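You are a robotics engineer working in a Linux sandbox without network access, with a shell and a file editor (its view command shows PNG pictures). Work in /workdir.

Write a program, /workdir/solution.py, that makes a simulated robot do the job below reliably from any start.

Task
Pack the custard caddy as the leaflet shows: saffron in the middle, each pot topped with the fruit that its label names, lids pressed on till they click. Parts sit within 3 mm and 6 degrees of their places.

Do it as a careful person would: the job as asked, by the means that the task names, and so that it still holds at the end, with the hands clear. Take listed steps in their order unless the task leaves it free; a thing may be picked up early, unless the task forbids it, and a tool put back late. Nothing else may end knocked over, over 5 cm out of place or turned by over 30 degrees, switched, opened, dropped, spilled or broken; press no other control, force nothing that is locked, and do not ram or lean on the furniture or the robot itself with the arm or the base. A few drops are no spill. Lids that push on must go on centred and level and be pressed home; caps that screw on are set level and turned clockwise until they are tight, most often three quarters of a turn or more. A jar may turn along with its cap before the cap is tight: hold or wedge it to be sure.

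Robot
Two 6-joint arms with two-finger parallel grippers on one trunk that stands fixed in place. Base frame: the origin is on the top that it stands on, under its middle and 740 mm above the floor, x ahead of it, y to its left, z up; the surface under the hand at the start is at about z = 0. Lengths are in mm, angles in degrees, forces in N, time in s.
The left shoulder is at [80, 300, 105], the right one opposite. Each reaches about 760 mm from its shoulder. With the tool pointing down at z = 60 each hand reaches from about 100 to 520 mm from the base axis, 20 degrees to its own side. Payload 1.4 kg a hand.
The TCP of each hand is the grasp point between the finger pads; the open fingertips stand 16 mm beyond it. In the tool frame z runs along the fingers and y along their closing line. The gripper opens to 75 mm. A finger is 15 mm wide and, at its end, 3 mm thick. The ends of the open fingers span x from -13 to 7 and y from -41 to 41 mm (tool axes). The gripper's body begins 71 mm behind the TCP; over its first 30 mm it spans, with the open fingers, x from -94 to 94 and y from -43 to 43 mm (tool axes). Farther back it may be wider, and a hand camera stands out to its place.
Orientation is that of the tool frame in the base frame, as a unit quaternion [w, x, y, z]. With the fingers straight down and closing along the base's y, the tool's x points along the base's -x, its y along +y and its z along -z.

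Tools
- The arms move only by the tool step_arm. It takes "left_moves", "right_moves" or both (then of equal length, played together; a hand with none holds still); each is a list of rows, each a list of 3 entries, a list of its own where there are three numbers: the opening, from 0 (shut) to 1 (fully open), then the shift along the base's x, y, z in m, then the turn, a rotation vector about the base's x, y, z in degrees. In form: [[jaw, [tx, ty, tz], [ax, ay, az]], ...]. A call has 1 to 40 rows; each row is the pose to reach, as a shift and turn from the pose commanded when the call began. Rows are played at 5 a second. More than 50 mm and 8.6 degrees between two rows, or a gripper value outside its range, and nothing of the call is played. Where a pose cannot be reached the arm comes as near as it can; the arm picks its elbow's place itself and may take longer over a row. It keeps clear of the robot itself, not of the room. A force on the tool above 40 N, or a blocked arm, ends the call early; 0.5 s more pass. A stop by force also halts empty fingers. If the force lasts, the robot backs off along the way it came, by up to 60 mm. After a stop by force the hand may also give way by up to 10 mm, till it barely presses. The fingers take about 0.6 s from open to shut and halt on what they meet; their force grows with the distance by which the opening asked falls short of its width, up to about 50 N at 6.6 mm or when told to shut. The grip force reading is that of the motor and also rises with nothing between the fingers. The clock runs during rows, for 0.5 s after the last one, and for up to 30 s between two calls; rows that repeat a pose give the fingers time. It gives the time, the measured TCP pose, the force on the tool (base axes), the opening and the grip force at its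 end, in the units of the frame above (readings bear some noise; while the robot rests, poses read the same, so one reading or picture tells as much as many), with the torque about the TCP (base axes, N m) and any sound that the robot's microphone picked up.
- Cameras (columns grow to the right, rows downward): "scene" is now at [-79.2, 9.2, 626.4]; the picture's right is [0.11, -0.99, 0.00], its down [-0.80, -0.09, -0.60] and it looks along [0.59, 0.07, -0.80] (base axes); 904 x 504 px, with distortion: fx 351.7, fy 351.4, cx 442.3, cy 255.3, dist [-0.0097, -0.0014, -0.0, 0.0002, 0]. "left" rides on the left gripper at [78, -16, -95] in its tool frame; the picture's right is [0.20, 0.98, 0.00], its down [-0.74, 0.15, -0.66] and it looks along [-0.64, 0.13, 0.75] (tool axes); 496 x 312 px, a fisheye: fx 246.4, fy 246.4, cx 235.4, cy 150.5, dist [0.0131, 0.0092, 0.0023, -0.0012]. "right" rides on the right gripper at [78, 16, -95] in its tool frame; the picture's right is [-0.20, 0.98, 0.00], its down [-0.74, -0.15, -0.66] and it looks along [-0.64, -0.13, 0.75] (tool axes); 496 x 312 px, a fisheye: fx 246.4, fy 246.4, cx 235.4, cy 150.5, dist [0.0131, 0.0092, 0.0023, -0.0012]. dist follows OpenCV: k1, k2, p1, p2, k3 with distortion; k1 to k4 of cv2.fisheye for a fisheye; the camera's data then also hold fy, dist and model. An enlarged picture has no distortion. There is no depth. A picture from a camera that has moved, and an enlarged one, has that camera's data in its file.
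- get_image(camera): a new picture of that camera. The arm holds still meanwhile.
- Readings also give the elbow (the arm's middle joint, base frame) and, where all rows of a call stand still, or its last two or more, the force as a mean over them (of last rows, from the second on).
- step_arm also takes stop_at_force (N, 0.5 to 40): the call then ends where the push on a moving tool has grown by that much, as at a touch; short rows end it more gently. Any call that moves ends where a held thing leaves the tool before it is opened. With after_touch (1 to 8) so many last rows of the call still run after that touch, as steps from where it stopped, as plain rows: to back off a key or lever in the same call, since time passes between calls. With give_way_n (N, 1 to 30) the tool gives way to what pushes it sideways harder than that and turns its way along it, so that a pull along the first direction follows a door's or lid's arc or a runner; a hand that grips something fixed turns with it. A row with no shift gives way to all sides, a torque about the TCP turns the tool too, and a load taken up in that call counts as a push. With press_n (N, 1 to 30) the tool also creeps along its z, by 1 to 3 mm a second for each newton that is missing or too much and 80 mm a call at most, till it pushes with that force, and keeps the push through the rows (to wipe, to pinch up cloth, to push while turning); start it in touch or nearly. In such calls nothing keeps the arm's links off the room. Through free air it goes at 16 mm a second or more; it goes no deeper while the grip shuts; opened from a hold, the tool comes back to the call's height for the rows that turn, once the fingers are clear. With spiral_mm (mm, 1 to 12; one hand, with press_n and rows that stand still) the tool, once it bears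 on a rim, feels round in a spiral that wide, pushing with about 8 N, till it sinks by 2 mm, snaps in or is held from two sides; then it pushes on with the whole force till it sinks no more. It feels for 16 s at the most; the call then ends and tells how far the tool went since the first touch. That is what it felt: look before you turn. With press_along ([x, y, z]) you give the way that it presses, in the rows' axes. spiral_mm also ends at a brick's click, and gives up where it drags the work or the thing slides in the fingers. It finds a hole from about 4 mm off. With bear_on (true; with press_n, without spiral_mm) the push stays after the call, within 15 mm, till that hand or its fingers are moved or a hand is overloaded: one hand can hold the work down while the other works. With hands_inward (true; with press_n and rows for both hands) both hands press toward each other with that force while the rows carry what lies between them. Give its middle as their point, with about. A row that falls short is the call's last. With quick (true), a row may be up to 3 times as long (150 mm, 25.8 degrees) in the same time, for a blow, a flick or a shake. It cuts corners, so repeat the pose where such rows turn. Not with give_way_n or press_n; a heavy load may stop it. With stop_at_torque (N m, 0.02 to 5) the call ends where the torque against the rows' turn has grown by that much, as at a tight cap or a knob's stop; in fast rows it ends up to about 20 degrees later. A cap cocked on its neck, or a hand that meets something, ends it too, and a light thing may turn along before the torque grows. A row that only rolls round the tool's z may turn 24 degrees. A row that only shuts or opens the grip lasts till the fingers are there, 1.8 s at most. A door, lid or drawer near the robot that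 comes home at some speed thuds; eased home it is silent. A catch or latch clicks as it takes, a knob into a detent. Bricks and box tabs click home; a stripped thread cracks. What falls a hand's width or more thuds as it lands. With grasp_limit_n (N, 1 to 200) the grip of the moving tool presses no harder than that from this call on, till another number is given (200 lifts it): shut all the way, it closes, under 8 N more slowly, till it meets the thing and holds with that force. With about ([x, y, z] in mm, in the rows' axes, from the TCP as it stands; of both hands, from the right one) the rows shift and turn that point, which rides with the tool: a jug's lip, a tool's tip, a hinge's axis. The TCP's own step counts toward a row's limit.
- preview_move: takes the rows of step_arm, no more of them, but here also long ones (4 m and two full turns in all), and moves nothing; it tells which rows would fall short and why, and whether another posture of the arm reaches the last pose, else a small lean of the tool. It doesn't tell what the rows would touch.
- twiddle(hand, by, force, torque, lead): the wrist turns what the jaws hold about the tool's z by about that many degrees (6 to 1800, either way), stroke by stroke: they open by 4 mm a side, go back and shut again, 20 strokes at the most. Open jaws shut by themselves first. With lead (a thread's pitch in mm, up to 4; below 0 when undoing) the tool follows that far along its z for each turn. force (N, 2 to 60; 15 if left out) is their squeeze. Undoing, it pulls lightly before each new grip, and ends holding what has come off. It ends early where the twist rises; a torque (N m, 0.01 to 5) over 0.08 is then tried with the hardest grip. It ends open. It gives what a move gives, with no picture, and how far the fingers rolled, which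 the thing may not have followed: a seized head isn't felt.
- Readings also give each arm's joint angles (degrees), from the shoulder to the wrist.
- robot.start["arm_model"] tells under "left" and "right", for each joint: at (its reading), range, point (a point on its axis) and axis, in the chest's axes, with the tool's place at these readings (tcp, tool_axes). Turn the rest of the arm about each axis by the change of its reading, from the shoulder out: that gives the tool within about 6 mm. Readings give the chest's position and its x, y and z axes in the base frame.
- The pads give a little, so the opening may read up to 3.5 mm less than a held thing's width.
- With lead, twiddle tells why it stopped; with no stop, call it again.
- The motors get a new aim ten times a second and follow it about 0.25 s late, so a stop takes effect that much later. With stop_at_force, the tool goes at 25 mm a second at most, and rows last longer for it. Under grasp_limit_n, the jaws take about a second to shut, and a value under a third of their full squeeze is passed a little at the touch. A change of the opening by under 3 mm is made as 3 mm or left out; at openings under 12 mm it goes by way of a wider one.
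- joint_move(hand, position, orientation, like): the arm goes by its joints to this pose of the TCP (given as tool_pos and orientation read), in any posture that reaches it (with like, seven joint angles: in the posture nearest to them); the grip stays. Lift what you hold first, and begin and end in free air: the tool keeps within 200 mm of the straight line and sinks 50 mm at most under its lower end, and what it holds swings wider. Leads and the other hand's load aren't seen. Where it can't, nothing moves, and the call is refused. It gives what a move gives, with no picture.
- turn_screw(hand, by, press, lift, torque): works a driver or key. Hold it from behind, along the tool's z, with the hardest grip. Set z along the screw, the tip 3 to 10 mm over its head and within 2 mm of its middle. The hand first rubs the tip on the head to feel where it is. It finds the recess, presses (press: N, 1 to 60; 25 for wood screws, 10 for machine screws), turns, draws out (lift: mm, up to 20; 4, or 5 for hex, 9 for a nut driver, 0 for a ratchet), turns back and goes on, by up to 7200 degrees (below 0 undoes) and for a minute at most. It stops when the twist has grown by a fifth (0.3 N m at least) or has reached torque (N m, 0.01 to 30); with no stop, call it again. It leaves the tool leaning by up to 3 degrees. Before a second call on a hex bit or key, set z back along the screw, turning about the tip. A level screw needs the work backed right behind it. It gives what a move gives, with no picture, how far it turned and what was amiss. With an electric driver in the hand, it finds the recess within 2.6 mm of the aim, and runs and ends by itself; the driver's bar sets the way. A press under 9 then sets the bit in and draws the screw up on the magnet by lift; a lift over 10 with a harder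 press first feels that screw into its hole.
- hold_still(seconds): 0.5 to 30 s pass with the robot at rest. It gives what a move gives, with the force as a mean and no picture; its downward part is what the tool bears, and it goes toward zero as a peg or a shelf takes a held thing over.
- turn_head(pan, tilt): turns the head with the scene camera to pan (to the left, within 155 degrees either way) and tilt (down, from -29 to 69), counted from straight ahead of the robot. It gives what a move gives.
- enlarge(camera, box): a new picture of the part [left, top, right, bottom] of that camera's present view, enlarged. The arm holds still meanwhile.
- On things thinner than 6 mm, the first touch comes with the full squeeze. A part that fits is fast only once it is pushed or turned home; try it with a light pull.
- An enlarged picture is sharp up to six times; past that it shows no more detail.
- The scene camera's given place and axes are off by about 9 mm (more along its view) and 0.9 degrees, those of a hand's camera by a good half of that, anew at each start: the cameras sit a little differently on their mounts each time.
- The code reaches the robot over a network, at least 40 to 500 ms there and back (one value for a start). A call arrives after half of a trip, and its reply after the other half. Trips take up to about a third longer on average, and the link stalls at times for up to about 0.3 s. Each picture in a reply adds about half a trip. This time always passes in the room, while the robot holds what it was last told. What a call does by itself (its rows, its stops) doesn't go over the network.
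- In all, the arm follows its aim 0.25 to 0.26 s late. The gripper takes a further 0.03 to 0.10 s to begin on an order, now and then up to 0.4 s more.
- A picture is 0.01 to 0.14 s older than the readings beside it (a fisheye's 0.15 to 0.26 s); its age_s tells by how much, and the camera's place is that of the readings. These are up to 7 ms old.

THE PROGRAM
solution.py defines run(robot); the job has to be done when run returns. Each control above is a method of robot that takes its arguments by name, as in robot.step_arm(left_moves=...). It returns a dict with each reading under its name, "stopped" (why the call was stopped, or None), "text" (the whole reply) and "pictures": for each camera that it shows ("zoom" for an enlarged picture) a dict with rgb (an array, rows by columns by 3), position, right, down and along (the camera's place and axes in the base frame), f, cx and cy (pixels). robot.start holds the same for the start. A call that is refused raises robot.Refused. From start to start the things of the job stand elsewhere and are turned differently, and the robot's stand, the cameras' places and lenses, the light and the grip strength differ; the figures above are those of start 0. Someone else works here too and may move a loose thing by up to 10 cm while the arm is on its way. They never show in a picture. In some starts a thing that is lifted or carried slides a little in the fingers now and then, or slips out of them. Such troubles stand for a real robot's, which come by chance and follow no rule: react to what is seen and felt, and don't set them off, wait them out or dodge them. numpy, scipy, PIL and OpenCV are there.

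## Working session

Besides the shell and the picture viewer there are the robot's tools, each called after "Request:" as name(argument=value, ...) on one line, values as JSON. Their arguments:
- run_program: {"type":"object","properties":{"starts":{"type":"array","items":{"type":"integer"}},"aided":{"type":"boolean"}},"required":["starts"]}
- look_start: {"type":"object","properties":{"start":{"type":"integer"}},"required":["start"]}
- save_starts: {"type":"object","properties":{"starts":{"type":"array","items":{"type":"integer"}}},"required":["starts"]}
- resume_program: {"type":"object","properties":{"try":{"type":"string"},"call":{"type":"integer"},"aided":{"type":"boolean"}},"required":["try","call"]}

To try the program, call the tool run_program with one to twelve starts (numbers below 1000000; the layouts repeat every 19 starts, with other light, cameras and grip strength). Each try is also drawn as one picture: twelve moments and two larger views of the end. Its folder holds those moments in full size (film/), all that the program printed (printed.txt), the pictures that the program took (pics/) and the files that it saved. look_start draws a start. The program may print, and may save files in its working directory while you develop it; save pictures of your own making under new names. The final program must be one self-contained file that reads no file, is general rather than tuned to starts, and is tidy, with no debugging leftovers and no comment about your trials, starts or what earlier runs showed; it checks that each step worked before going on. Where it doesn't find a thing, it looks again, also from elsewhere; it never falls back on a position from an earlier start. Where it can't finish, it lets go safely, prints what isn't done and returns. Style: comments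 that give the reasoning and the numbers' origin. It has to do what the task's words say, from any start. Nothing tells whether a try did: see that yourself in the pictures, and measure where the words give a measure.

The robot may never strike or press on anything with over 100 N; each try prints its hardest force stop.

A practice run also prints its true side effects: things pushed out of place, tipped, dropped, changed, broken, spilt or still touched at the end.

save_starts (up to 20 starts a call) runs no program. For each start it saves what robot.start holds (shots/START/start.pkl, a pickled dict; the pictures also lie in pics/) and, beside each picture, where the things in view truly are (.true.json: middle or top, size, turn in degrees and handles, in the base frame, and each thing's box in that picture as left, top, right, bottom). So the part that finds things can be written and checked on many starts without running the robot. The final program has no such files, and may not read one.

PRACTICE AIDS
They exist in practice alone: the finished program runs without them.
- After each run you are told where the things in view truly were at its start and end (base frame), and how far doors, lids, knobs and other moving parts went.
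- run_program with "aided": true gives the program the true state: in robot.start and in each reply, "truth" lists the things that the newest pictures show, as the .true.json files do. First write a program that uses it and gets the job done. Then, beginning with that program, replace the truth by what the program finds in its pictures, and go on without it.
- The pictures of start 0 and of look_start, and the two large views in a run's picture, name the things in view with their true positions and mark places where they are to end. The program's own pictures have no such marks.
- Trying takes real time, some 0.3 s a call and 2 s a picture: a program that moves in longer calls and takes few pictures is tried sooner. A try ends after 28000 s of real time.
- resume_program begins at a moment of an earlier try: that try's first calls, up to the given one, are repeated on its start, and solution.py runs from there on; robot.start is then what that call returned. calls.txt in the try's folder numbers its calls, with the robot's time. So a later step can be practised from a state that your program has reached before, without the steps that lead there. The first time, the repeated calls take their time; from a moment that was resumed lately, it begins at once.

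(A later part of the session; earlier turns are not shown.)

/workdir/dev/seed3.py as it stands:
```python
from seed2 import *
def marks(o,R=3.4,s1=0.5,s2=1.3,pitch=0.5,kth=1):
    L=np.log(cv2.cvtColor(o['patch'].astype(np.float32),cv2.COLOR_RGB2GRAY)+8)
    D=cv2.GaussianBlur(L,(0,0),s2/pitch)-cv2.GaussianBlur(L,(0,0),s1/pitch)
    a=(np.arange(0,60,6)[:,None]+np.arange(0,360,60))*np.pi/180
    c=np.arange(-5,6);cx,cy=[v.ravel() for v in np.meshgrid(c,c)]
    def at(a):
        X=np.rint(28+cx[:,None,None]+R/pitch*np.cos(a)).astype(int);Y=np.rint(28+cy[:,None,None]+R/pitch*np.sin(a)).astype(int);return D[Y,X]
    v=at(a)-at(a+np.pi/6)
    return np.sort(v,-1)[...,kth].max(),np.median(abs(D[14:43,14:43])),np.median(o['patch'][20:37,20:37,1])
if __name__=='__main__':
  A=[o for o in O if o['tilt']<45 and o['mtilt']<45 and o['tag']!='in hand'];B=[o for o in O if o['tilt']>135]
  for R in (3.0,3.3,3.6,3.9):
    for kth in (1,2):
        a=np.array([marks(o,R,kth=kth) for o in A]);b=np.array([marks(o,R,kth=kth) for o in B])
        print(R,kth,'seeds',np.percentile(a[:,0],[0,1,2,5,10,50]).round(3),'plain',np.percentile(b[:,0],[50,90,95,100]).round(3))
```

```bash
cd /workdir && cat src/80_plan.py src/60_room.py
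```

```text
# ---------------------------------------------------------------------------
# Choosing a hand, a grip and where to set a part down. Costs have no unit; an
# easy carry costs about 4.
# ---------------------------------------------------------------------------

FINGERTIP = 16.5
# How far back from a grip the hand looks at a part, and how far it rises afterwards.
LOOK_FAR, LOOK_NEAR, LIFT = 95.0, 48.0, 40.0
RELAY_COST = 9.0
# How far a thing is pushed when it lies too close to others for a grip.
NUDGE = 15.0
HEADINGS, LEANS = np.arange(0, 360, 15), np.arange(-180, 180, 7.5)
# On the table a part may be let go this far from level (degrees): all of them then rock back.
TILTS = np.arange(-4, 5) * 7.5


def backed(tool, distance):
    return tool @ pose(p=-distance * UP)


def tilt_cost(degrees):
    return (degrees / 7.5) ** 2


def effort(model, tools, opening, things, taking=False, strict=True, least_room=1.2):
    """A cost for each tool pose, infinite where the hand can't work.

    It grows with the lean of the hand, with the slope of the closing line, near the joints'
    limits and near other things. The hand leaves straight up; when `taking` it comes in along
    its fingers. Plans are `strict`, which leaves a reserve for how the grip turns out.
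    """
    shape, tools = tools.shape[:-2], tools.reshape(-1, 4, 4)
    cost = np.full(len(tools), np.inf)
    lean, slope = np.pi - tilt_of(tools), abs(np.arcsin(tools[:, 2, 1]))
    k = np.flatnonzero((lean < (53 if strict else 65) * DEG) & (slope < 37 * DEG))
    if len(k):
        way = [tools[k], shifted(tools[k], 20 * UP), shifted(tools[k], LIFT * UP)]
        way = np.array(way + [backed(tools[k], d) for d in (20, LOOK_NEAR) if taking])
        slack = model.slack(way).min(0) + (0 if strict else 3 * DEG)
        k, way, slack = k[slack > 0], way[:, slack > 0], slack[slack > 0]
    if len(k):
        points = hand_points(opening, model.mount)
        room = np.minimum(clearance(way, points, things), own_room(model, way, points)).min(0)
        cost[k] = np.where(room > least_room, (lean[k] / (24 * DEG)) ** 2 + (slope[k] / (12 * DEG)) ** 2
                           + 3 * np.exp(-slack / (7 * DEG)) + 8 * np.exp(-room / 3.5), np.inf)
    return cost.reshape(shape)


class Hold:
    """A way to hold a part, with its grips (tool poses in the part's frame) by heading and lean.

    The fingers close on `width` with `force`, around the point `height` up the part's axis,
    and their tips reach `reach` past it. They come in `spare` wider than the part, and open by
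    `play` to let it go, `drop` above its seat.
    """

    def __init__(self, part, spare, raised, least_room, width, force, height, reach, play, drop, headings=HEADINGS):
        self.width, self.force, self.play, self.drop, self.least_room = width, force, play, drop, least_room
        self.height, self.opening = height, min(width + spare, FULL_OPENING)
        if part is BANANA:
            # Under a limit the fingers shut in steps of 3 mm. A step that only grazes the soft slice is
            # followed by a double one, which dents it; from these openings they go from clear to firm.
            self.opening = 3 * round(self.opening / 3) + 0.2
        self.allowed = np.isin(HEADINGS, headings)
        axes = tool_axes(HEADINGS[:, None] * DEG, LEANS * DEG)
        # From the side the part is gripped about its middle, from below as far past that.
        middle = part.solid.middle[2]
        point = (middle + (height + raised - middle) * np.cos(LEANS * DEG))[:, None] * UP
        self.grips = pose(axes, point - (FINGERTIP - reach) * axes[..., 2])

    def taking(self, model, T, things):
        cost = np.full(self.grips.shape[:2], np.inf)
        cost[self.allowed] = effort(model, T @ self.grips[self.allowed], self.opening, things,
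                                    taking=True, least_room=self.least_room)
        return cost

    def leaving(self, model, goal, things):
        tools = shifted(goal.pose, self.drop * UP * goal.final) @ self.grips
        cost = effort(model, tools, self.width + self.play, things)
        if goal.any_spin:
            cost = np.broadcast_to(cost.min(0), cost.shape)
        if not goal.final:
            cost = np.min([np.roll(cost, round(tilt / 7.5), 1) + tilt_cost(tilt) for tilt in TILTS], 0)
        return cost


def holds(part, *sizes):
    """The usual hold first; for tight places, fingers nearly shut, higher up, and at last brushing."""
    return [Hold(part, *fit_in, *sizes)
            for fit_in in ((20, 0, 1.2), (8, 0, 1.2), (8, 3, 1.2), (8, 6, 1.2), (6, 3, -1.5))]


# Soft fruit dents from 7 N on, and the fingers pass a low limit by up to 4.5 N as they touch, so it
# gets the lowest. At 15 N a lid goes 3 mm out of round. The apple is best taken by its flat ends; across, only
# friction holds it. Pots and tin are pushed a little past their seats, which the soft arm takes up.
#                     width, force, height, reach, play, drop
HOLDS = {TIN: holds(TIN, 36, 20, 33, 7, 12, -1.5),
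         POT: holds(POT, 56, 20, 37, 12, 12, -1.5),
         LID: holds(LID, 59, 4, 16, 10, 10, 2.5),
         BANANA: holds(BANANA, 29, 1, 10, 4.5, 4.2, 1.5),
         GRAPE: holds(GRAPE, 23, 1, 11, 5.5, 7, 1),
         STRAWBERRY: holds(STRAWBERRY, 30, 1, 14.5, 5.5, 5, 1),
         APPLE: sorted(holds(APPLE, 36, 3, 11.5, 3, 6, 5, (90, 270)) + holds(APPLE, 22, 3, 7, 3, 7, 1.5, (0, 180)),
                       key=lambda hold: hold.least_room < 0)}


class Goal:
    """Where a part is to be left: its seat if `final`, else a stop on the way."""

    def __init__(self, T, any_spin, final=False):
        self.pose, self.any_spin, self.final = T, any_spin, final


class Move:
    """One carry; its cost includes that of the carries that have to follow."""

    def __init__(self, cost=np.inf, arm=None, hold=None, grip=None, goal=None):
        self.cost, self.arm, self.hold, self.grip, self.goal = cost, arm, hold, grip, goal

    def __lt__(self, other):
        return self.cost < other.cost


def free_spots(things, near):
    """A few flat places with room for a part and a hand, the nearest first."""
    x, y = grid(np.arange(180.0, 481, 15), np.arange(-480.0, 481, 15))
    spots, room = np.stack([x, y, 0 * x], 1), np.full(len(x), np.inf)
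    for thing in things:
        if thing.shape is Board:
            beyond = Board.solid.beside(thing.own(spots))
            spots[beyond < 0, 2] = 2 * Board.solid.half[2]
            room = np.minimum(room, abs(beyond) + 20)
        else:
            room = np.minimum(room, thing.distance(spots + 5 * UP))
    chosen = []
    for k in np.argsort(norm(spots - near) + 3 * np.maximum(75 - room, 0)):
        if room[k] > 52 and len(chosen) < 6 and all(norm(spots[k] - s) > 90 for s in chosen):
            chosen.append(spots[k])
    return chosen


def plan(arms, thing, hold, seat, things):
    """The best next Move that brings a thing to its seat, or nearer to that.

    Set down on the way, a part can be stood up, turned, gripped anew or handed to the other
    arm. Where it can't be stood up at once, it is first laid on its side in a better direction.
    """
    part, options = thing.shape, []

    def offer(goal, further):
        options.append((goal, [further + hold.leaving(arm.model, goal, things) for arm in arms]))

    def taking(T):
        return [hold.taking(arm.model, T, things) for arm in arms]

    def best(costs):
        totals = [(a + b, arm, goal) for goal, leaving in options for a, b, arm in zip(costs, leaving, arms)]
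        total, arm, goal = min(totals, key=lambda t: t[0].min())
        return Move(total.min(), arm, hold, hold.grips.reshape(-1, 4, 4)[np.argmin(total)], goal)

    # Of grips that are about as good, the one nearest to how the hand stands is taken.
    first = [cost + 0.5 * norm(step_between(arm.tool, thing.pose @ hold.grips)[..., 3:])
             for cost, arm in zip(taking(thing.pose), arms)]
    if np.min(first) == np.inf:
        return Move()
    offer(seat, 0.0)
    spots = free_spots(things, (thing.middle + 2 * seat.pose[:3, 3]) / 3)
    stages = [(UPRIGHT[None] if seat.any_spin else yaws(8), RELAY_COST + 3)]
    if tilt_of(thing.pose) > 45 * DEG:
        stages.append((yaws(8, ON_SIDE), np.inf))
    for attitudes, good_enough in stages:
        if best(first).cost < good_enough:
            break
        for stop in [T for spot in spots for T in resting(part, attitudes, spot)]:
            further = RELAY_COST + best(taking(stop)).cost
            if further + 1 < best(first).cost:
                offer(Goal(stop, seat.any_spin), further)
    return best(first)


def way_to_leave(model, load, goal, things):
    """The pose in which to leave a held part at a goal, given how it sits in the fingers."""
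    part, hold = load.thing.shape, load.hold
    spins = np.arange(0, 360, 5) if goal.any_spin else np.array([0] if goal.final else [-10, 0, 10])
    poses, more = goal.pose @ pose(rot_about(UP, spins * DEG)), 0.0
    if not goal.final:
        lowest = place_of(goal.pose, part.hull.cloud)[:, 2].min()
        spot = np.r_[place_of(goal.pose, part.solid.middle)[:2], lowest]
        closing = (poses @ inv(load.grasp))[:, :3, 1]
        poses = resting(part, rot(TILTS[:, None, None] * DEG * closing) @ poses[:, :3, :3], spot)
        more = tilt_cost(TILTS)[:, None]
    # If the fingers come down on the caddy a little early, the part slides in the rest of the way.
    tools = shifted(poses, max(hold.drop, 3) * UP * goal.final) @ inv(load.grasp)
    cost = more + effort(model, tools, hold.width + hold.play, things, strict=False, least_room=-1.5)
    return poses.reshape(-1, 4, 4)[np.argmin(cost)] if cost.min() < np.inf else None


def way_to_nudge(arms, thing, things):
    """An arm, a pose for its shut fingers behind a thing, and a level push that gives the thing more room."""
    cloud, best, least = thing.outline, None, np.inf
    pushes = ring(NUDGE, 0)
    rooms = clearances(pose(p=np.linspace(0, 1, 4)[:, None, None] * pushes), cloud, things)
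    free = np.all(rooms > np.minimum(rooms[:, :1], 0) - 1.5, (0, 1))
    gains = np.sum(np.exp(-rooms[:, 0] / 10) - np.exp(-rooms[:, -1] / 10), 0)
    for push, gain in zip(pushes[free], gains[free]):
        turn, lean = grid(np.arange(0, 360, 90) * DEG, np.arange(-30, 31, 15) * DEG)
        axes = tool_axes(np.arctan2(push[1], push[0]) + turn, lean)
        # Pushed low down a thing slides; higher up it may tip, but the fingers find room more easily.
        for share in (0.35, 0.6, 0.8):
            height = cloud[:, 2].min() + share * np.ptp(cloud[:, 2])
            behind = np.max((thing.middle - cloud[cloud[:, 2] > height - 4]) @ unit(push))
            tip = np.r_[thing.middle[:2], height] - (behind + 7) * unit(push)
            tools = pose(axes, tip - FINGERTIP * axes[..., 2])
            for arm in arms:
                cost = effort(arm.model, tools, 0, things + [thing], strict=False, least_room=0.5)
                cost += effort(arm.model, shifted(tools, 1.3 * push), 0, things, strict=False) + 8 * share - 15 * gain
                if cost.min() < least:
                    best, least = (arm, tools[np.argmin(cost)], 1.3 * push), cost.min()
    return best


# ---------------------------------------------------------------------------
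# What is known to stand on the table, and ways through it.
# ---------------------------------------------------------------------------

TRAVEL_MARGIN = 16.0


class Thing:
    def __init__(self, shape, T):
        self.shape, self.pose = shape, T

    @property
    def middle(self):
        return place_of(self.pose, self.shape.solid.middle)

    @property
    def cloud(self):
        return place_of(self.pose, self.shape.solid.cloud)

    @property
    def outline(self):
        """Points whose hull is its shape, closer than the solid's where that is known."""
        return place_of(self.pose, getattr(self.shape, "hull", self.shape.solid).cloud)

    def own(self, points):
        return (points - self.pose[:3, 3]) @ self.pose[:3, :3]

    def distance(self, points):
        return self.shape.solid.distance(self.own(points))


ROBOT_PARTS = [Thing(Post, pose())] + [Thing(Plate, pose(p=foot)) for foot in FOOT.values()]


def clearances(tools, points, things):
    """For each tool pose, the least distance of its points from the table and from each thing in turn."""
    world = place_of(tools, points)
    least = [world[..., 2].min(-1)]
    for thing in things:
        # Only points within 40 mm of a thing's bounds are worth measuring; more is ample anyway.
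        cloud = thing.cloud
        near = np.all((world > cloud.min(0) - 40) & (world < cloud.max(0) + 40), -1)
        distance = np.full(near.shape, 40.0)
        distance[near] = thing.distance(world[near])
        least.append(distance.min(-1))
    return np.array(least)


def clearance(tools, points, things):
    return clearances(tools, points, things).min(0)


def own_room(model, tools, points):
    """How far the hand's points stay from its upper arm, whose axis the robot keeps 50 mm from."""
    link = model.foot @ link_poses(model.joints_for(tools))[1]
    local = place_of(inv(link) @ tools, points) - JOINT_AT[1]
    local[..., 2] -= np.clip(local[..., 2], 0, UPPER_ARM)
    return norm(local).min(-1) - 50


def way_between(model, start, goal, points, things):
    """The most direct path of joint readings that keeps a margin; None if all would hit something.

    Each obstacle counts by itself, so that a tight place at one end excuses no other on the way.
    Detours rise at both ends. They may also swing outward, for the hand to turn near its own
    shoulder, or inward, to pass the leaflet.
    """
    def margins_of(tools):
        return np.vstack([clearances(tools, points, things), own_room(model, tools, points) + 12]).min(1)

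    ends = model.tool_at(np.array([start, goal]))
    at_ends, heights = margins_of(ends), ends[:, 2, 3]
    outward = unit((ends[:, :3, 3] - model.foot[:3, 3]) * [1, 1, 0])
    detours = sorted(zip(*grid([0, 40, -40, 80, -80, -130], [0, 15, 30, 50, 75, 110, 150])),
                     key=lambda detour: 1.5 * abs(detour[0]) + detour[1])
    best, least_risk = None, np.inf
    for detour in [None] + detours:
        stations = [start, goal]
        if detour:
            raised = shifted(ends, UP * (heights.max() + detour[1] - heights)[:, None])
            between = np.array([raised[0], *shifted(raised, detour[0] * outward), raised[1]]) if detour[0] else raised
            stations[1:1] = np.clip(model.joints_for(between), JOINT_LOW, JOINT_HIGH)
        path = np.vstack([np.linspace(a, b, 2 + int(abs(b - a).max() / (2 * DEG)))[1:]
                          for a, b in zip(stations, stations[1:])])
        margins = margins_of(model.tool_at(path))
        if np.all(margins >= np.minimum(TRAVEL_MARGIN, at_ends - 1)):
            return path
        # The chance of a touch falls off with the margin about as the arm's errors do.
        risk = np.sum(np.exp(-margins / 5))
        if risk < 0.95 * least_risk and np.all(margins > np.minimum(at_ends, 0) - 8):
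            best, least_risk = path, risk
    return best


def outlooks(model, point, distances, things, room, upward=0.0):
    """Tool poses with `room` around the hand, from which its camera sees a point.

    The point lies straight ahead, or `upward` by that angle in the picture, away from the fingers.
    """
    azimuth = np.arctan2(*(point - model.foot[:3, 3])[1::-1])
    heading, lean, roll, distance = grid(np.arange(-90, 91, 22.5) * DEG + azimuth, np.arange(-30, 41, 14) * DEG,
                                         np.array([-24, 0, 24]) * DEG, distances)
    tools = pose(tool_axes(heading, lean) @ rot_about(X, roll))
    sights = tools @ model.mount @ pose(rot_about(X, upward))
    tools[:, :3, 3] = point - distance[:, None] * sights[:, :3, 2] - sights[:, :3, 3]
    tools, points = tools[model.slack(tools) > 2 * DEG], hand_points(FULL_OPENING, model.mount)
    return tools[(own_room(model, tools, points) > 10) & (clearance(tools, points, things) > room)]
```

```bash
cd /workdir && cat src/00_head.py src/10_geometry.py src/30_edges.py
```

```text
"""Pack the custard caddy."""
from functools import cached_property

import cv2
import numpy as np
from numpy.polynomial.polynomial import polyval2d
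from scipy.ndimage import gaussian_filter1d
from scipy.optimize import least_squares
from scipy.spatial import ConvexHull
from scipy.spatial.transform import Rotation


# ---------------------------------------------------------------------------
# Geometry. Lengths are in mm and angles in radians; a pose is a 4 x 4 matrix.
# Most helpers also take stacks of poses.
# ---------------------------------------------------------------------------

DEG = np.pi / 180
X, Y, UP = np.eye(3)


class Trouble(Exception):
    """A step didn't work; the message says which."""


def norm(v):
    return np.linalg.norm(v, axis=-1)


def unit(v):
    return v / (norm(v)[..., None] + 1e-12)


def rot(turn):
    turn = np.asarray(turn, float)
    return Rotation.from_rotvec(turn.reshape(-1, 3)).as_matrix().reshape(turn.shape + (3,))


def rot_about(axis, angle):
    return rot(np.asarray(angle, float)[..., None] * axis)


def turn_of(R):
    return Rotation.from_matrix(R.reshape(-1, 3, 3)).as_rotvec().reshape(R.shape[:-1])


def pose(R=np.eye(3), p=(0, 0, 0)):
    R, p = np.asarray(R, float), np.asarray(p, float)
    T = np.zeros(np.broadcast_shapes(R.shape[:-2], p.shape[:-1]) + (4, 4))
    T[..., :3, :3], T[..., :3, 3], T[..., 3, 3] = R, p, 1
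    return T


def inv(T):
    R = np.swapaxes(T[..., :3, :3], -1, -2)
    return pose(R, -(R @ T[..., :3, 3:])[..., 0])


def place_of(T, points):
    """Points (n x 3, or one) of frame T in the frame that T is given in."""
    points = np.asarray(points, float)
    if points.ndim == 1:
        return T[..., :3, :3] @ points + T[..., :3, 3]
    return points @ np.swapaxes(T[..., :3, :3], -1, -2) + T[..., None, :3, 3]


def shifted(T, shift):
    return pose(T[..., :3, :3], T[..., :3, 3] + shift)


def moved(T, step):
    """T shifted by step[:3] and turned about its own origin by step[3:], in outer axes."""
    return pose(rot(step[..., 3:]) @ T[..., :3, :3], T[..., :3, 3] + step[..., :3])


def step_between(A, B):
    """The step that moves A onto B."""
    turn = turn_of(B[..., :3, :3] @ np.swapaxes(A[..., :3, :3], -1, -2))
    return np.concatenate([B[..., :3, 3] - A[..., :3, 3], turn], -1)


def standing(x, y, z, yaw=0.0):
    return pose(rot_about(UP, yaw), np.stack(np.broadcast_arrays(x, y, z), -1))


def tilt_of(T):
    return np.arccos(np.clip(T[..., 2, 2], -1, 1))


def yaw_of(T):
    return np.arctan2(T[..., 1, 0], T[..., 0, 0])


def least_turn(a, b):
    """The smallest rotation that takes direction a to direction b."""
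    axis = np.cross(a, b)
    if norm(axis) < 1e-9 and a @ b < 0:
        return rot(np.pi * unit(np.cross(a, X if abs(a[0]) < 0.9 else Y)))
    return rot(unit(axis) * np.arctan2(norm(axis), a @ b))


def tool_axes(heading, lean):
    """Fingers down and closing level, their tips swung by `lean` toward `heading`."""
    return rot_about(UP, heading) @ rot_about(Y, -np.asarray(lean)) @ np.diag([-1.0, 1.0, -1.0])


def grid(*axes):
    """All combinations of the given values, one flat array for each axis."""
    return [a.ravel() for a in np.meshgrid(*axes, indexing="ij")]


# ---------------------------------------------------------------------------
# Fitting shapes to pictures. A shape lists samples of the edges that it shows
# to an eye, one a row: the point, the direction along the edge, a direction
# across it, and the change of colour expected on crossing that way. A colour
# is three logarithms: of the brightness, of red over green and of green over
# blue. Differences of these don't depend on the light or the colour cast.
# ---------------------------------------------------------------------------

POINT, ALONG, ACROSS, CHANGE = slice(0, 3), slice(3, 6), slice(6, 9), slice(9, 12)


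def brighter(size):
    return [size, 0, 0]


def any_change(size):
    """An edge of about this contrast, which may go either way."""
    return [size, np.nan, np.nan]


def edge_rows(points, along, across, change):
    return np.hstack([np.broadcast_to(np.asarray(a, float), points.shape)
                      for a in (points, along, across, change)])


def line(a, b, across, count, change):
    a, b = np.asarray(a, float), np.asarray(b, float)
    share = (np.arange(count)[:, None] + 1) / (count + 1)
    return edge_rows(a + share * (b - a), unit(b - a), across, change)


def rectangle(x0, x1, y0, y1, z, spacing, change):
    nx, ny = max(2, round((x1 - x0) / spacing)), max(2, round((y1 - y0) / spacing))
    return np.vstack([line((x0, y0, z), (x1, y0, z), -Y, nx, change),
                      line((x0, y1, z), (x1, y1, z), Y, nx, change),
                      line((x0, y0, z), (x0, y1, z), -X, ny, change),
                      line((x1, y0, z), (x1, y1, z), X, ny, change)])


def arc(radius, z, change, eye=X, span=(0, 180), count=48, centre=(0, 0)):
    """The part of a level circle that lies `span` degrees either way from the eye's side."""
    angle = (np.arange(count) + 0.5) * 360 / count - 180
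    angle = angle[(abs(angle) >= span[0]) & (abs(angle) <= span[1])] * DEG
    angle = angle + np.arctan2(eye[1], eye[0])
    out = np.stack([np.cos(angle), np.sin(angle), 0 * angle], 1)
    return edge_rows(radius * out + [centre[0], centre[1], z], np.cross(UP, out), out, change)


class Convex:
    """The hull of some points, its faces coloured by `paint(centres, normals)`.

    Colours count against the white of the table and the boards. The edges that show
    are the outline, and the creases between faces of unlike colour.
    """

    def __init__(self, cloud, paint, count):
        hull = ConvexHull(cloud)
        self.cloud, self.count, self.planes = cloud[hull.vertices], count, hull.equations
        a, b, c = cloud[hull.simplices.T]
        self.centres, areas = (a + b + c) / 3, np.cumsum(norm(np.cross(b - a, c - a)))
        self.fair_sample = np.searchsorted(areas, (np.arange(100) + 0.5) * areas[-1] / 100)
        self.colours = np.broadcast_to(paint(self.centres, self.planes[:, :3]), self.centres.shape)
        face, corner = np.nonzero(hull.neighbors > np.arange(len(self.planes))[:, None])
        self.faces = np.stack([face, hull.neighbors[face, corner]], 1)
        self.starts = cloud[hull.simplices[face, (corner + 1) % 3]]
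        self.spans = cloud[hull.simplices[face, (corner + 2) % 3]] - self.starts
        self.crease = norm(np.diff(self.colours[self.faces], axis=1)[:, 0]) > 0.15

    def edges(self, eye):
        facing = (self.planes @ np.r_[eye, 1] > 0)[self.faces]
        shown = np.flatnonzero((facing[:, 0] != facing[:, 1]) | (facing[:, 0] & self.crease))
        ends = np.cumsum(norm(np.cross(self.spans[shown], unit(self.starts[shown] - eye))))
        at = (np.arange(self.count) + 0.5) * ends[-1] / self.count
        pick = np.searchsorted(ends, at)
        k = shown[pick]
        share = (ends[pick] - at) / np.diff(ends, prepend=0)[pick]
        points = self.starts[k] + share[:, None] * self.spans[k]
        near, far = np.where(facing[k, :1], self.faces[k], self.faces[k, ::-1]).T
        across = unit(np.cross(self.spans[k], points - eye))
        across *= np.sign(np.sum(across * (points - self.centres[near]), 1))[:, None]
        change = facing[k].all(1)[:, None] * self.colours[far] - self.colours[near]
        return edge_rows(points, unit(np.cross(across, points - eye)), across, change)


class View:
    """An enlarged picture (these have no distortion) and the pose of its camera.

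    It is `plain` while the things of interest are seen against the white table. Pixels marked
    in `hidden` show nothing of interest, and the things listed in `screens` hide what is behind them.
    """

    def __init__(self, picture, camera):
        self.rgb = np.asarray(picture["rgb"])
        self.f, self.centre = picture["f"], np.array([picture["cx"], picture["cy"]])
        self.size = np.array(self.rgb.shape[1::-1])
        self.camera, self.plain, self.screens = camera, True, []
        self.hidden = np.zeros(self.rgb.shape[:2], np.uint8)
        self._colours = {}

    @property
    def eye(self):
        return self.camera[:3, 3]

    @property
    def projection(self):
        """The matrix that takes a direction from the eye to its pixel."""
        return np.array([[self.f, 0, self.centre[0]], [0, self.f, self.centre[1]], [0, 0, 1]]) @ self.camera[:3, :3].T

    def colours(self, blur):
        """The smoothed picture's colours; 8 is added to quieten the grain in the dark."""
        if blur not in self._colours:
            rgb = cv2.GaussianBlur(self.rgb.astype(np.float32), (0, 0), blur) + 8
            log = np.log(rgb)
            self._colours[blur] = np.dstack([np.log(cv2.cvtColor(rgb, cv2.COLOR_RGB2GRAY)), log[..., :2] - log[..., 1:]])
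        return self._colours[blur]

    @cached_property
    def white(self):
        """The table's colour, for the table fills most of a wide picture."""
        return np.median(self.colours(1.5)[::5, ::5][self.hidden[::5, ::5] == 0], 0)

    @cached_property
    def against_table(self):
        return self.colours(1.5) - self.white

    @cached_property
    def screened(self):
        """The silhouettes of the screens."""
        mask = 0 * self.hidden
        for thing in self.screens:
            self.paint(mask, thing.outline)
        return mask

    def sample(self, image, points):
        """The values of an image the size of this view where it shows the points."""
        x, y = np.moveaxis(np.clip(np.rint(self.project(points)), 0, self.size - 1).astype(int), -1, 0)
        return image[y, x]

    def depth(self, points):
        return (points - self.eye) @ self.camera[:3, 2]

    def project(self, points):
        local = (points - self.eye) @ self.camera[:3, :3]
        return self.centre + self.f * local[..., :2] / np.maximum(local[..., 2:], 1.0)

    def ray(self, pixel):
        flat = (np.asarray(pixel, float) - self.centre) / self.f
        return unit(flat @ self.camera[:3, :2].T + self.camera[:3, 2])

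    def point_at_height(self, pixel, z):
        ray = self.ray(pixel)
        return self.eye + ray * (z - self.eye[2]) / np.minimum(ray[..., 2:], -1e-3)

    def shows(self, points):
        pixels = self.project(points)
        shown = np.all((pixels > 2) & (pixels < self.size - 3), -1) & (self.sample(self.hidden, points) == 0)
        steps = np.array([2, 7, 15, 27, 44, 66])[:, None, None]
        for thing in self.screens:
            near = shown & (norm(points - thing.middle) < norm(thing.shape.solid.half) + steps.max())
            if near.any():
                shown[near] = thing.distance(points[near] + steps * unit(self.eye - points[near])).min(0) > 0
        return shown

    def paint(self, mask, points, margin=0.0):
        """Fills the silhouette of convex points, widened by `margin` mm, in a mask."""
        points = points[self.depth(points) > 15]
        if len(points) >= 3:
            hull = cv2.convexHull(np.clip(self.project(points), -9000, 9000).astype(np.int32))
            cv2.fillConvexPoly(mask, hull, 1)
            width = round(2 * margin * self.f / self.depth(points).mean())
            if width > 1:
                cv2.polylines(mask, [hull], True, 1, min(width, 200))
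        return mask

    def hide(self, points, margin=0.0):
        self.paint(self.hidden, points, margin)


class Crossings:
    """For one shape in one view: how much of an edge there is along each sample's normal."""

    def __init__(self, shape, T, view, basis, reach):
        rows = shape.edges(place_of(inv(T), view.eye))
        self.expected = len(rows)
        rows = rows[view.shows(place_of(T, rows[:, POINT]))]
        self.view, self.points = view, rows[:, POINT]
        points = place_of(T, self.points)
        self.pixels = view.project(points)
        along = unit(view.project(points + 0.05 * rows[:, ALONG] @ T[:3, :3].T) - self.pixels)
        across = view.project(points + 0.05 * rows[:, ACROSS] @ T[:3, :3].T) - self.pixels
        self.normal = along @ np.array([[0.0, 1], [-1, 0]])
        self.normal *= np.sign(np.sum(self.normal * across, 1))[:, None]
        self.slopes = self.slopes_at(T, basis)
        # Sample no finer than the shape's own detail, so that big soft edges look sharp.
        self.pixels_per_mm = view.f / max(view.depth(T[:3, 3]), 40.0)
        self.pitch = float(np.clip(np.round(2 * shape.detail * self.pixels_per_mm) / 2, 1, 4))
        wanted = reach * self.pixels_per_mm if reach else 2.5 * norm(self.slopes).max(initial=0)
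        self.half = int(np.clip(wanted / self.pitch, 3, 90))
        self.strength = self.measure(along, rows[:, CHANGE]) if len(rows) else np.zeros((0, 2 * self.half + 1))

    def offsets_at(self, T):
        moved_to = self.view.project(place_of(T, self.points))
        return np.sum((moved_to - self.pixels) * self.normal, -1)

    def slopes_at(self, T, basis):
        return ((self.offsets_at(moved(T, 1e-3 * basis.T)) - self.offsets_at(T)) / 1e-3).T

    def measure(self, along, change):
        steps = np.arange(-self.half - 3, self.half + 4)[:, None] * self.pitch
        colours = 0.0
        for side in (-1.5, 0.0, 1.5):
            at = self.pixels[:, None] + steps * self.normal[:, None] + side * self.pitch * along[:, None]
            colours = colours + cv2.remap(self.view.colours(0.7 * self.pitch), at.astype(np.float32), None,
                                          cv2.INTER_LINEAR, borderMode=cv2.BORDER_REPLICATE) / 3
        # Brightness is sharp: half of a change falls within one sample either side. The cameras
        # smear hue, so that is compared three samples either side.
        light, hue = colours[:, 4:-2, 0] - colours[:, 2:-4, 0], colours[:, 6:, 1:] - colours[:, :-6, 1:]
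        wanted_light, wanted_hue = change[:, :1], np.nan_to_num(change[:, 1:])
        by_light = light / (0.5 * wanted_light + 1e-6)
        by_light = np.where(np.isnan(change[:, 1:2]), abs(by_light), np.maximum(by_light, 0))
        # Where the hue changes it decides, for a shadow can reverse the brightness; that only sharpens.
        like = np.einsum("nsc,nc->ns", hue, unit(wanted_hue))
        unlike = np.sqrt(np.maximum(norm(hue) ** 2 - like ** 2, 0))
        by_hue = np.clip((like - 0.5 * unlike) / (0.6 * norm(wanted_hue)[:, None] + 1e-6), 0, 1.5)
        if not self.view.plain:
            by_hue = np.minimum(norm(hue) / 0.25 + abs(light) / 0.15, 1.5)
        by_hue *= 0.8 + 0.5 * np.sqrt(abs(light) / (0.5 * abs(wanted_light) + 0.1))
        return np.where(norm(wanted_hue)[:, None] > 0.2, by_hue, by_light)

    def nearest(self, width):
        """The best edge within about `width` samples of each sample: its offset and strength."""
        s, k = self.strength, np.arange(len(self.strength))
        peak = (s[:, 1:-1] >= s[:, :-2]) & (s[:, 1:-1] > s[:, 2:])
        near = np.exp(-0.5 * (np.arange(1 - self.half, self.half) / width) ** 2)
        j = np.argmax(np.tanh(s[:, 1:-1]) * peak * near, 1) + 1
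        left, top, right = s[k, j - 1], s[k, j], s[k, j + 1]
        fine = np.clip(0.5 * (left - right) / np.minimum(left - 2 * top + right, -1e-9), -0.5, 0.5)
        return j - self.half + fine, top * peak[k, j - 1]


class Fit:
    """A fitted pose, the share of the edges in view that were found, and the share in view.

    `weight` times a step from the pose gives that step in standard deviations.
    """

    def __init__(self, T, score=0.0, shown=0.0, weight=np.zeros((6, 6))):
        self.pose, self.score, self.shown, self.weight = T, score, shown, weight

    def is_real(self, view):
        """A true fit finds a third of a part's edges by their hues, or half by any change; a false one far fewer."""
        return self.score > (0.25 if view.plain else 0.38)


def freedom(shift, turn=0.0, axes=np.eye(3), lever=(0, 0, 0)):
    """Columns: the steps of one standard deviation that a fit may make.

    Shifts (mm) and turns (degrees) count along `axes`; the turns are about the point that
    lies at `lever` from the shape's origin.
    """
    shifts = (axes * np.broadcast_to(shift, 3)).T
    turns = (axes * np.broadcast_to(turn, 3) * DEG).T
    steps = np.vstack([np.hstack([shifts, 0 * shifts]),
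                       np.hstack([np.cross(lever, turns), turns])])
    return steps[norm(steps) > 0].T


def search(shape, T, view, basis, rng):
    """Random search, coarse to fine, for the step that lays most samples on edges."""
    c = Crossings(shape, T, view, basis, None)
    count, samples = basis.shape[1], np.arange(len(c.strength))
    mean, spread = np.zeros(count), np.eye(count)
    for share in (0.12, 0.08, 0.05, 0.03, 0.02):
        trials = mean + rng.standard_normal((700, count)) @ spread.T
        trials[0] = mean
        blur = max(0.8, share * c.half / 2.5)
        strength = gaussian_filter1d(np.tanh(c.strength ** 2), blur, axis=1) * max(1.0, blur)
        strength[:, [0, -1]] = 0
        at = np.clip(np.rint(trials @ c.slopes.T / c.pitch).astype(int) + c.half, 0, 2 * c.half)
        found = strength[samples, at].sum(1) / (len(samples) + 1)
        best = trials[np.argsort(0.004 * np.sum(trials ** 2, 1) - found)[:24]]
        mean = best[:5].mean(0)
        spread = np.linalg.cholesky((best - mean).T @ (best - mean) / 20 + 1e-4 * np.eye(count))
    return moved(T, basis @ mean)


def refine(shape, T, view, basis, prior):
    """Gauss-Newton on the nearest edges, in ever narrower windows, held gently to `prior`."""
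    unbasis = np.linalg.pinv(basis)
    for width in (4.0, 2.5, 1.5, 1.0, 1.0):
        c = Crossings(shape, T, view, basis, 3 * width * shape.detail)
        offset, strength = c.nearest(width)
        slopes, trust = c.slopes / c.pitch, np.tanh(strength ** 2)
        drift, z = unbasis @ step_between(prior, T), np.zeros(basis.shape[1])
        for _ in range(4):
            # Neighbouring samples err alike, so each is given an error of a whole sample.
            weights = trust / (1 + ((offset - slopes @ z) / (0.5 * width)) ** 2)
            z = np.linalg.solve(slopes.T @ (weights[:, None] * slopes) + np.eye(len(z)),
                                slopes.T @ (weights * offset) - drift)
        T = moved(T, basis @ z)
    hits = trust * np.exp(-0.5 * (offset - slopes @ z) ** 2)
    values, vectors = np.linalg.eigh(slopes.T @ (weights[:, None] * slopes))
    return Fit(T, hits.sum() / max(len(hits), 12), len(hits) / c.expected,
               (vectors * np.sqrt(np.maximum(values, 0))).T @ unbasis)


def fit(shape, guesses, view, leeway, tries=1, doubt=None):
    """The best Fit of a shape in a view, from one or more guesses at its pose.

    `leeway` is a freedom, or a function that gives the freedom for a guess. A shape that is
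    larger than its model looks nearer; `doubt` is that share, which is taken out again.
    """
    rng, best = np.random.default_rng(0), None
    for guess in np.reshape(guesses, (-1, 4, 4)):
        nearer = np.r_[(doubt or shape.doubt) * (view.eye - guess[:3, 3]), 0, 0, 0]
        basis = np.column_stack([leeway(guess) if callable(leeway) else leeway, nearer])
        for _ in range(tries):
            T = guess
            for share in (1.0, 0.4):
                T = search(shape, T, view, share * basis, rng)
            result = refine(shape, T, view, basis, guess)
            result.pose = moved(result.pose, -nearer * (np.linalg.pinv(basis)[-1] @ step_between(guess, result.pose)))
            if best is None or result.score * result.shown > best.score * best.shown:
                best = result
    return best
```

```bash
cd /workdir && cat dev/seed1.py dev/seed2.py dev/seed4.py; cat dev/rp.py; cat dev/trace.py
```

```text
from rp import *
import glob
out=[]
for n in (30,32,39,61,37):
  for d in sorted(glob.glob('/workdir/runs/%03d_start*'%n),key=lambda d:int(d.split('start')[1])):
    s=int(d.split('start')[1])
    try: E,r=entries(n,s,('inspect','placed','in hand'),'banana')
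    except Exception as x: print(n,s,x);continue
    for e in E:
        th=[x for x in e['reply'].get('truth',[]) if x['name']=='banana slice']
        if not th or e['score']<0.45: continue
        T=e['pose'];v=e['view'];eye=place_of(inv(T),v.eye)-[0,0,8.15]
        z=16.3 if eye[2]>0 else 0;sight=unit(eye+[0,0,8.15-z]);cos=sight[2]*np.sign(eye[2])
        g=np.linspace(-14,14,57);x,y=np.meshgrid(g,g);P=place_of(T,np.stack([x,y,0*x+z],-1))
        px=v.project(P).astype(np.float32);patch=cv2.remap(v.rgb,px[...,0],px[...,1],cv2.INTER_LINEAR)
        hid=cv2.remap(v.hidden,px[...,0],px[...,1],cv2.INTER_NEAREST)
        out.append(dict(run=n,s=s,n=e['n'],tag=e['tag'],cos=cos,dist=norm(eye),patch=patch,hid=hid,top=z>0,tilt=th[0]['tilt'],mtilt=tilt_of(T)/DEG,truth=th[0],score=e['score']))
pickle.dump(out,open('/workdir/tmp/seeds.pkl','wb'));print(len(out));print([o['truth'] for o in out if 80<o['tilt']<100][0])
import pickle,numpy as np,cv2
O=pickle.load(open('/workdir/tmp/seeds.pkl','rb'))
def show(L,fn,cols=24):
    ims=[]
    for o in L:
        p=o['patch'].astype(float);p=np.clip(p*170/np.median(p[18:39,18:39,1].clip(1)),0,255).astype(np.uint8)
        p=cv2.resize(p[...,::-1],(76,76));cv2.putText(p,o.get('lab','%d %.1f'%(o['s'],o['cos'])),(1,9),0,0.33,(255,0,0),1);ims.append(p)
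    ims+=[0*ims[0]]*(-len(ims)%cols)
    cv2.imwrite(fn,np.vstack([np.hstack(ims[k:k+cols]) for k in range(0,len(ims),cols)]))
if __name__=='__main__':
    A=[o for o in O if o['tilt']<45 and o['tag']=='inspect'][::3][:72];B=[o for o in O if o['tilt']>135][:48];C=[o for o in O if 45<=o['tilt']<=135 and o['cos']>0.1][:48]
    print(len(A),len(B),len(C));show(A+B+C,'/workdir/tmp/m0.png')
from seed3 import *
A=[o for o in O if o['tilt']<45 and o['mtilt']<45 and o['tag']!='in hand'];B=[o for o in O if o['tilt']>135];C=[o for o in O if 45<=o['tilt']<=135 and o['cos']>0.1]
for o in A+B+C: o['m']=marks(o,3.4);o['lab']='%d %.2f %d'%(o['s'],o['m'][0],o['m'][2])
A.sort(key=lambda o:o['m'][0]);print(len(A),[(o['s'],o['n'],o['tag'][:3],round(o['score'],2),round(o['cos'],1),round(float(o['m'][0]),2),round(float(o['m'][1]),3),int(o['m'][2])) for o in A[:24]])
C.sort(key=lambda o:o['m'][0]);print([round(float(o['m'][0]),2) for o in C])
print('noise plain',np.percentile([o['m'][1] for o in B],[50,90,100]),'level',np.percentile([o['m'][2] for o in B],[0,10,50,90,100]))
show(A[:24]+C,'/workdir/tmp/m0.png')
from d import *
import sol
PARTS={p.name:p for p in (POT,LID,TIN,BANANA,GRAPE,STRAWBERRY,APPLE,LEMON)}
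def entries(n,s,tag=None,name=None):
    d=rundir(n,s);r=pickle.load(open(d+'/rec.pkl','rb'));out=[];off=next(p['n']-i-1 for i,l in enumerate(r['log']) for p in l[2]['pictures'].values())
    for t,k,nm,e in r['L']:
        if (tag is None or t in tag) and (name is None or nm==name):
            v=mkview(d,k,e['camera'],e['f'],e['centre']);v.hidden=np.unpackbits(e['hidden'])[:v.hidden.size].reshape(v.hidden.shape).copy()
            out.append(dict(e,tag=t,n=k,name=nm,view=v,reply=r['log'][k-1-off][2]))
    return out,r
def st(A,B):
    s=step_between(A,B);return '%s %s'%(s[:3].round(1),(s[3:]/DEG).round(1))
SH={x.name:x for x in (POT,LID,TIN,BANANA,GRAPE,STRAWBERRY,APPLE,LEMON,Board,Leaflet,Post,Plate,Caddy)}
class FakeRobot:
    Refused=KeyError
    def __init__(s,start): s.start=start
def job_at(n,s,k):
    d=pickle.load(open(rundir(n,s)+'/state_%04d.pkl'%k,'rb'));j=Job(FakeRobot(d['start']));f=lambda L:[Thing(SH[n],T) for n,T in L]
    j.caddy=Thing(Caddy,d['caddy']);j.fixed=f(d['fixed']);j.loose=f(d['loose']);j.packed={(SH[p],w):Thing(SH[p],T) for p,w,T in d['packed']}
    for a,(e,lead,jaw,c) in zip(j.arms,d['arms']): a.model=ArmModel(a.side,a.model.given_mount,e);a.lead,a.jaw,a.calibrated=lead,jaw,c
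    return j

import traceback as _tb
np.set_printoptions(suppress=True,linewidth=200,precision=1)
_L=[];_F=open('trace.txt','w');_S={}
_NM={'pot':'custard pot','lid':'dome lid','tin':'saffron tin','banana':'banana slice','grape':'seedless grape','strawberry':'ripe strawberry','apple':'apple piece','lemon':'lemon wedge'}
def _st(A,B):
    s=step_between(A,B);return '%s %s'%(s[:3].round(1),(s[3:]/DEG).round(1))
def _snap(tag,v,shape,T):
    im=np.clip(v.rgb[...,::-1]*min(2.5,130/max(v.rgb.mean(),1)),0,255).astype(np.uint8).copy()
    rows=shape.edges(place_of(inv(T),v.eye));W=place_of(T,rows[:,:3]);P=v.project(W)
    for p,o in zip(P,v.shows(W)):
        if abs(p).max()<5000: cv2.circle(im,(int(p[0]*8),int(p[1]*8)),10,(0,255,0) if o else (255,0,0),-1,cv2.LINE_AA,3)
    cv2.imwrite('dbg_%04d_%s.jpg'%(_S['R'].n,tag),im)
def _pack(v): return dict(n=v.n,camera=v.camera,f=v.f,centre=v.centre,hidden=np.packbits(v.hidden),white=v.white,screens=[(x.shape.name,x.pose) for x in v.screens])
def _truths(shape):
    R=_S['R'];j=_S['job'];tr=R.truth or [];c=[x for x in tr if x['name']=='custard caddy'] or _S.get('c');_S['c']=c
    if not c: return []
    M=j.caddy.pose@inv(standing(*c[0]['centre'][:2],0,c[0]['yaw']*DEG)@pose(p=(0,2.5,0)))
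    L=[(place_of(M,x['centre']),x['tilt']) for x in tr if x['name']==_NM[shape.name]]
    return [(p,t) for p,t in L if min([norm(y.middle-p) for y in j.packed.values() if y.shape is shape]+[99])>9]
def _true(shape,T):
    m=place_of(T,shape.solid.middle);L=_truths(shape)
    if not L: return ' TRUE none'
    p,t=min(L,key=lambda x:norm(x[0]-m));return ' TRUE off %s t%d'%((m-p).round(),t)
def _scene(th):
    j=_S['job'];return dict(supports=[(x.shape.name,x.pose) for x in j.boards+[j.caddy]+list(j.packed.values())],truths=_truths(th.shape))
_vi=View.__init__
def _vi2(self,picture,camera): _vi(self,picture,camera);self.n=picture.get('n')
View.__init__=_vi2
_wb=way_between
def way_between(*a):
    _S['way']=None;p=_wb(*a);m,q0,q1,pts,things=a
    if p is not None:
        tl=m.tool_at(p);mg=np.vstack([clearances(tl,pts,things),own_room(m,tl,pts)+12]);nm=['table']+[t.shape.name for t in things]+['own']
        bad=['%s %.1f (ends %.1f %.1f)'%(n,x.min(),x[0],x[-1]) for n,x in zip(nm,mg) if x.min()<5]
        if bad: print(_S['R'].n,'way',*bad,file=_F,flush=True)
    return p
def log(tag,*a):
    R=_S['R'];t=''
    if tag=='plan' or tag=='TROUBLE': _save()
    if tag in('caddy','inspect','in hand','placed'):
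        v,shape,f,T=a[:4];m=pose(p=shape.solid.middle)
        t='%s sc %.2f sh %.2f d %s tilt %.0f'%(shape.name,f.score,f.shown,_st(T@m,f.pose@m),tilt_of(f.pose)/DEG);_snap(tag.replace(' ','')+'_'+shape.name,v,a[4] if len(a)>4 else shape,f.pose)
        if tag in('in hand','placed'): t+=' '+_S['slid']
        _L.append((tag,R.n,shape.name,dict(camera=v.camera,f=v.f,centre=v.centre,hidden=np.packbits(v.hidden),guess=T,pose=f.pose,score=f.score)))
        if tag=='placed' and R.truth:
            c=[x for x in R.truth if x['name']=='custard caddy'];k=[x for x in R.truth if x['name']==_NM[shape.name]]
            if k:
                x=min(k,key=lambda x:norm(np.array(x['centre'])-(f.pose@m)[:3,3]));t+=' TRUE tilt %s z %s'%(x['tilt'],x['foot_top_z'])
                if c: t+=' local %s'%place_of(inv(standing(*c[0]['centre'][:2],0,c[0]['yaw']*DEG)@pose(p=(0,2.5,0))),x['centre'])+' yaw %.0f'%((x['yaw']-c[0]['yaw']+180)%360-180)+' seen %s yaw %.0f'%(place_of(inv(_S['job'].caddy.pose),(f.pose@m)[:3,3]),yaw_of(inv(_S['job'].caddy.pose)@f.pose)/DEG)
    elif tag=='survey': _S['known']=list(a[0].loose);t=' '.join('%s%s'%(x.shape.name[:3],x.middle.round().astype(int).tolist()) for x in [a[0].caddy]+a[0].loose).replace(', ',',')
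    elif tag=='search':
        v=a[1];t=' '.join('%s%s'%(x.shape.name[:3],x.middle.round().astype(int).tolist()) for x in a[0].loose if x not in _S.get('known',[])).replace(', ',',')
    elif tag=='fallen':
        v,th,f,place=a;t='%s %s t%.0f %.2f %.2f %.2f'%(th.shape.name,th.middle.round(),tilt_of(f.pose)/DEG,f.score,f.shown,likeness(v,th.shape,f.pose))+_true(th.shape,f.pose)
        _L.append((tag,R.n,th.shape.name,dict(views=[_pack(v)],pose=f.pose,place=place,**_scene(th))))
    elif tag=='pinpoint':
        vs,th,val,T=a;t='%s %s t%.0f -> t%.0f value %.2f'%(th.shape.name,th.middle.round(),tilt_of(th.pose)/DEG,tilt_of(T)/DEG,val)+_true(th.shape,T);_snap('pin_'+th.shape.name,vs[1],th.shape,T)
        _L.append((tag,R.n,th.shape.name,dict(views=[_pack(v) for v in vs],guess=th.pose,pose=T,value=val,**_scene(th))))
    elif tag=='calibrated': t='%s fingers %.2f resid %s'%(a[0].side,a[1].score,np.array([norm(step_between(c,a[0].model.tool_at(q)@a[0].model.mount)[:3]) for q,c in a[2]]).round(1))
    elif tag=='opened':
        if a[0]>-1.2: return
        t='%.1f'%a[0]
    elif tag=='slid':
        _S['slid']='(%.2f %.2f)'%a;return
    elif tag=='way':
        _S['way']=a;return
    elif tag=='plan': t='%s %s cost %.1f %s final %s lean %.0f at %s'%(a[0].name,a[1],a[2].cost,a[2].arm.side,(a[2].goal.final,a[2].goal.any_spin,HOLDS[a[0]].index(a[2].hold)),180-tilt_of(a[2].grip)/DEG,a[3].middle.round())
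    elif tag in('before grip','above','down'):
        r=a[0].reply;t='%s F %s w %.1f %s %s'%(_st(a[1],a[0].tool),r[a[0].side+'_force'],a[0].opening,a[2] if tag!='before grip' else '',r['stopped'] or '')
        t+=' '+' '.join(l for l in r['text'].splitlines() if 'sound' in l.lower() or 'click' in l.lower() or 'hear' in l.lower() or 'reach' in l.lower())
    elif tag=='slip': t='%s at %s: %s'%(a[1].thing.shape.name,a[1].thing.middle.round(),a[0].reply['stopped'])
    elif tag=='gripped': t='w %.1f f %.1f'%(a[0].opening,a[0].reply[a[0].side+'_finger_force'])
    else: t=' '.join(str(x) for x in a)
    print(R.n,tag,t,file=_F,flush=True)
_SH={x.name:x for x in (POT,LID,TIN,BANANA,GRAPE,STRAWBERRY,APPLE,LEMON,Board,Leaflet,Post,Plate,Caddy)}
def _save():
    j=_S['job'];f=lambda L:[(t.shape.name,t.pose) for t in L]
    if j.caddy is not None: _pk.dump(dict(start=_S['R'].start,caddy=j.caddy.pose,fixed=f(j.fixed),loose=f(j.loose),packed=[(p.name,w,t.pose) for (p,w),t in j.packed.items()],head=j.head.camera,arms=[(a.model.errors,a.lead,a.jaw,a.calibrated) for a in j.arms]),open('state_%04d.pkl'%_S['R'].n,'wb'))
def _load(R,fn,n):
    d=_pk.load(open(fn,'rb'));now=R.start;R.start=d['start'];j=Job(R);f=lambda L:[Thing(_SH[n],T) for n,T in L];R.n=n
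    j.caddy=Thing(Caddy,d['caddy']);j.fixed=f(d['fixed']);j.loose=f(d['loose']);j.packed={(_SH[p],w):Thing(_SH[p],T) for p,w,T in d['packed']}
    j.head=Head.__new__(Head);j.head.lens=Lens(R,'scene');j.head.camera=d['head'];j.head.calibrated=True
    r=R.hold_still(seconds=0.5)
    for a,(e,lead,jaw,c) in zip(j.arms,d['arms']):
        a.model=ArmModel(a.side,a.model.given_mount,e);a.lead,a.jaw,a.calibrated=lead,jaw,c;a.note(r)
    return j
_RESUME=None
def _experiment(job):
    try: job.pack_all();job.clear_hands()
    except Trouble as t: log('TROUBLE',t);job.work()
def run(robot):
    R=_S['R']=Rec(robot);t0=_tm.time();c0=_tm.process_time();job=_S['job']=_load(R,*_RESUME) if _RESUME else Job(R)
    try: _experiment(job) if _RESUME else (job.work(),job.report())
    except (Exception,KeyboardInterrupt): print(_tb.format_exc()[-300:]);print(_tb.format_exc(),file=_F)
    finally:
        R.dump(L=_L,models={a.side:(a.model.given_mount,a.model.errors) for a in job.arms});print('calls',R.n,'real %.0f cpu %.0f'%(_tm.time()-t0,_tm.process_time()-c0));_F.flush()
```

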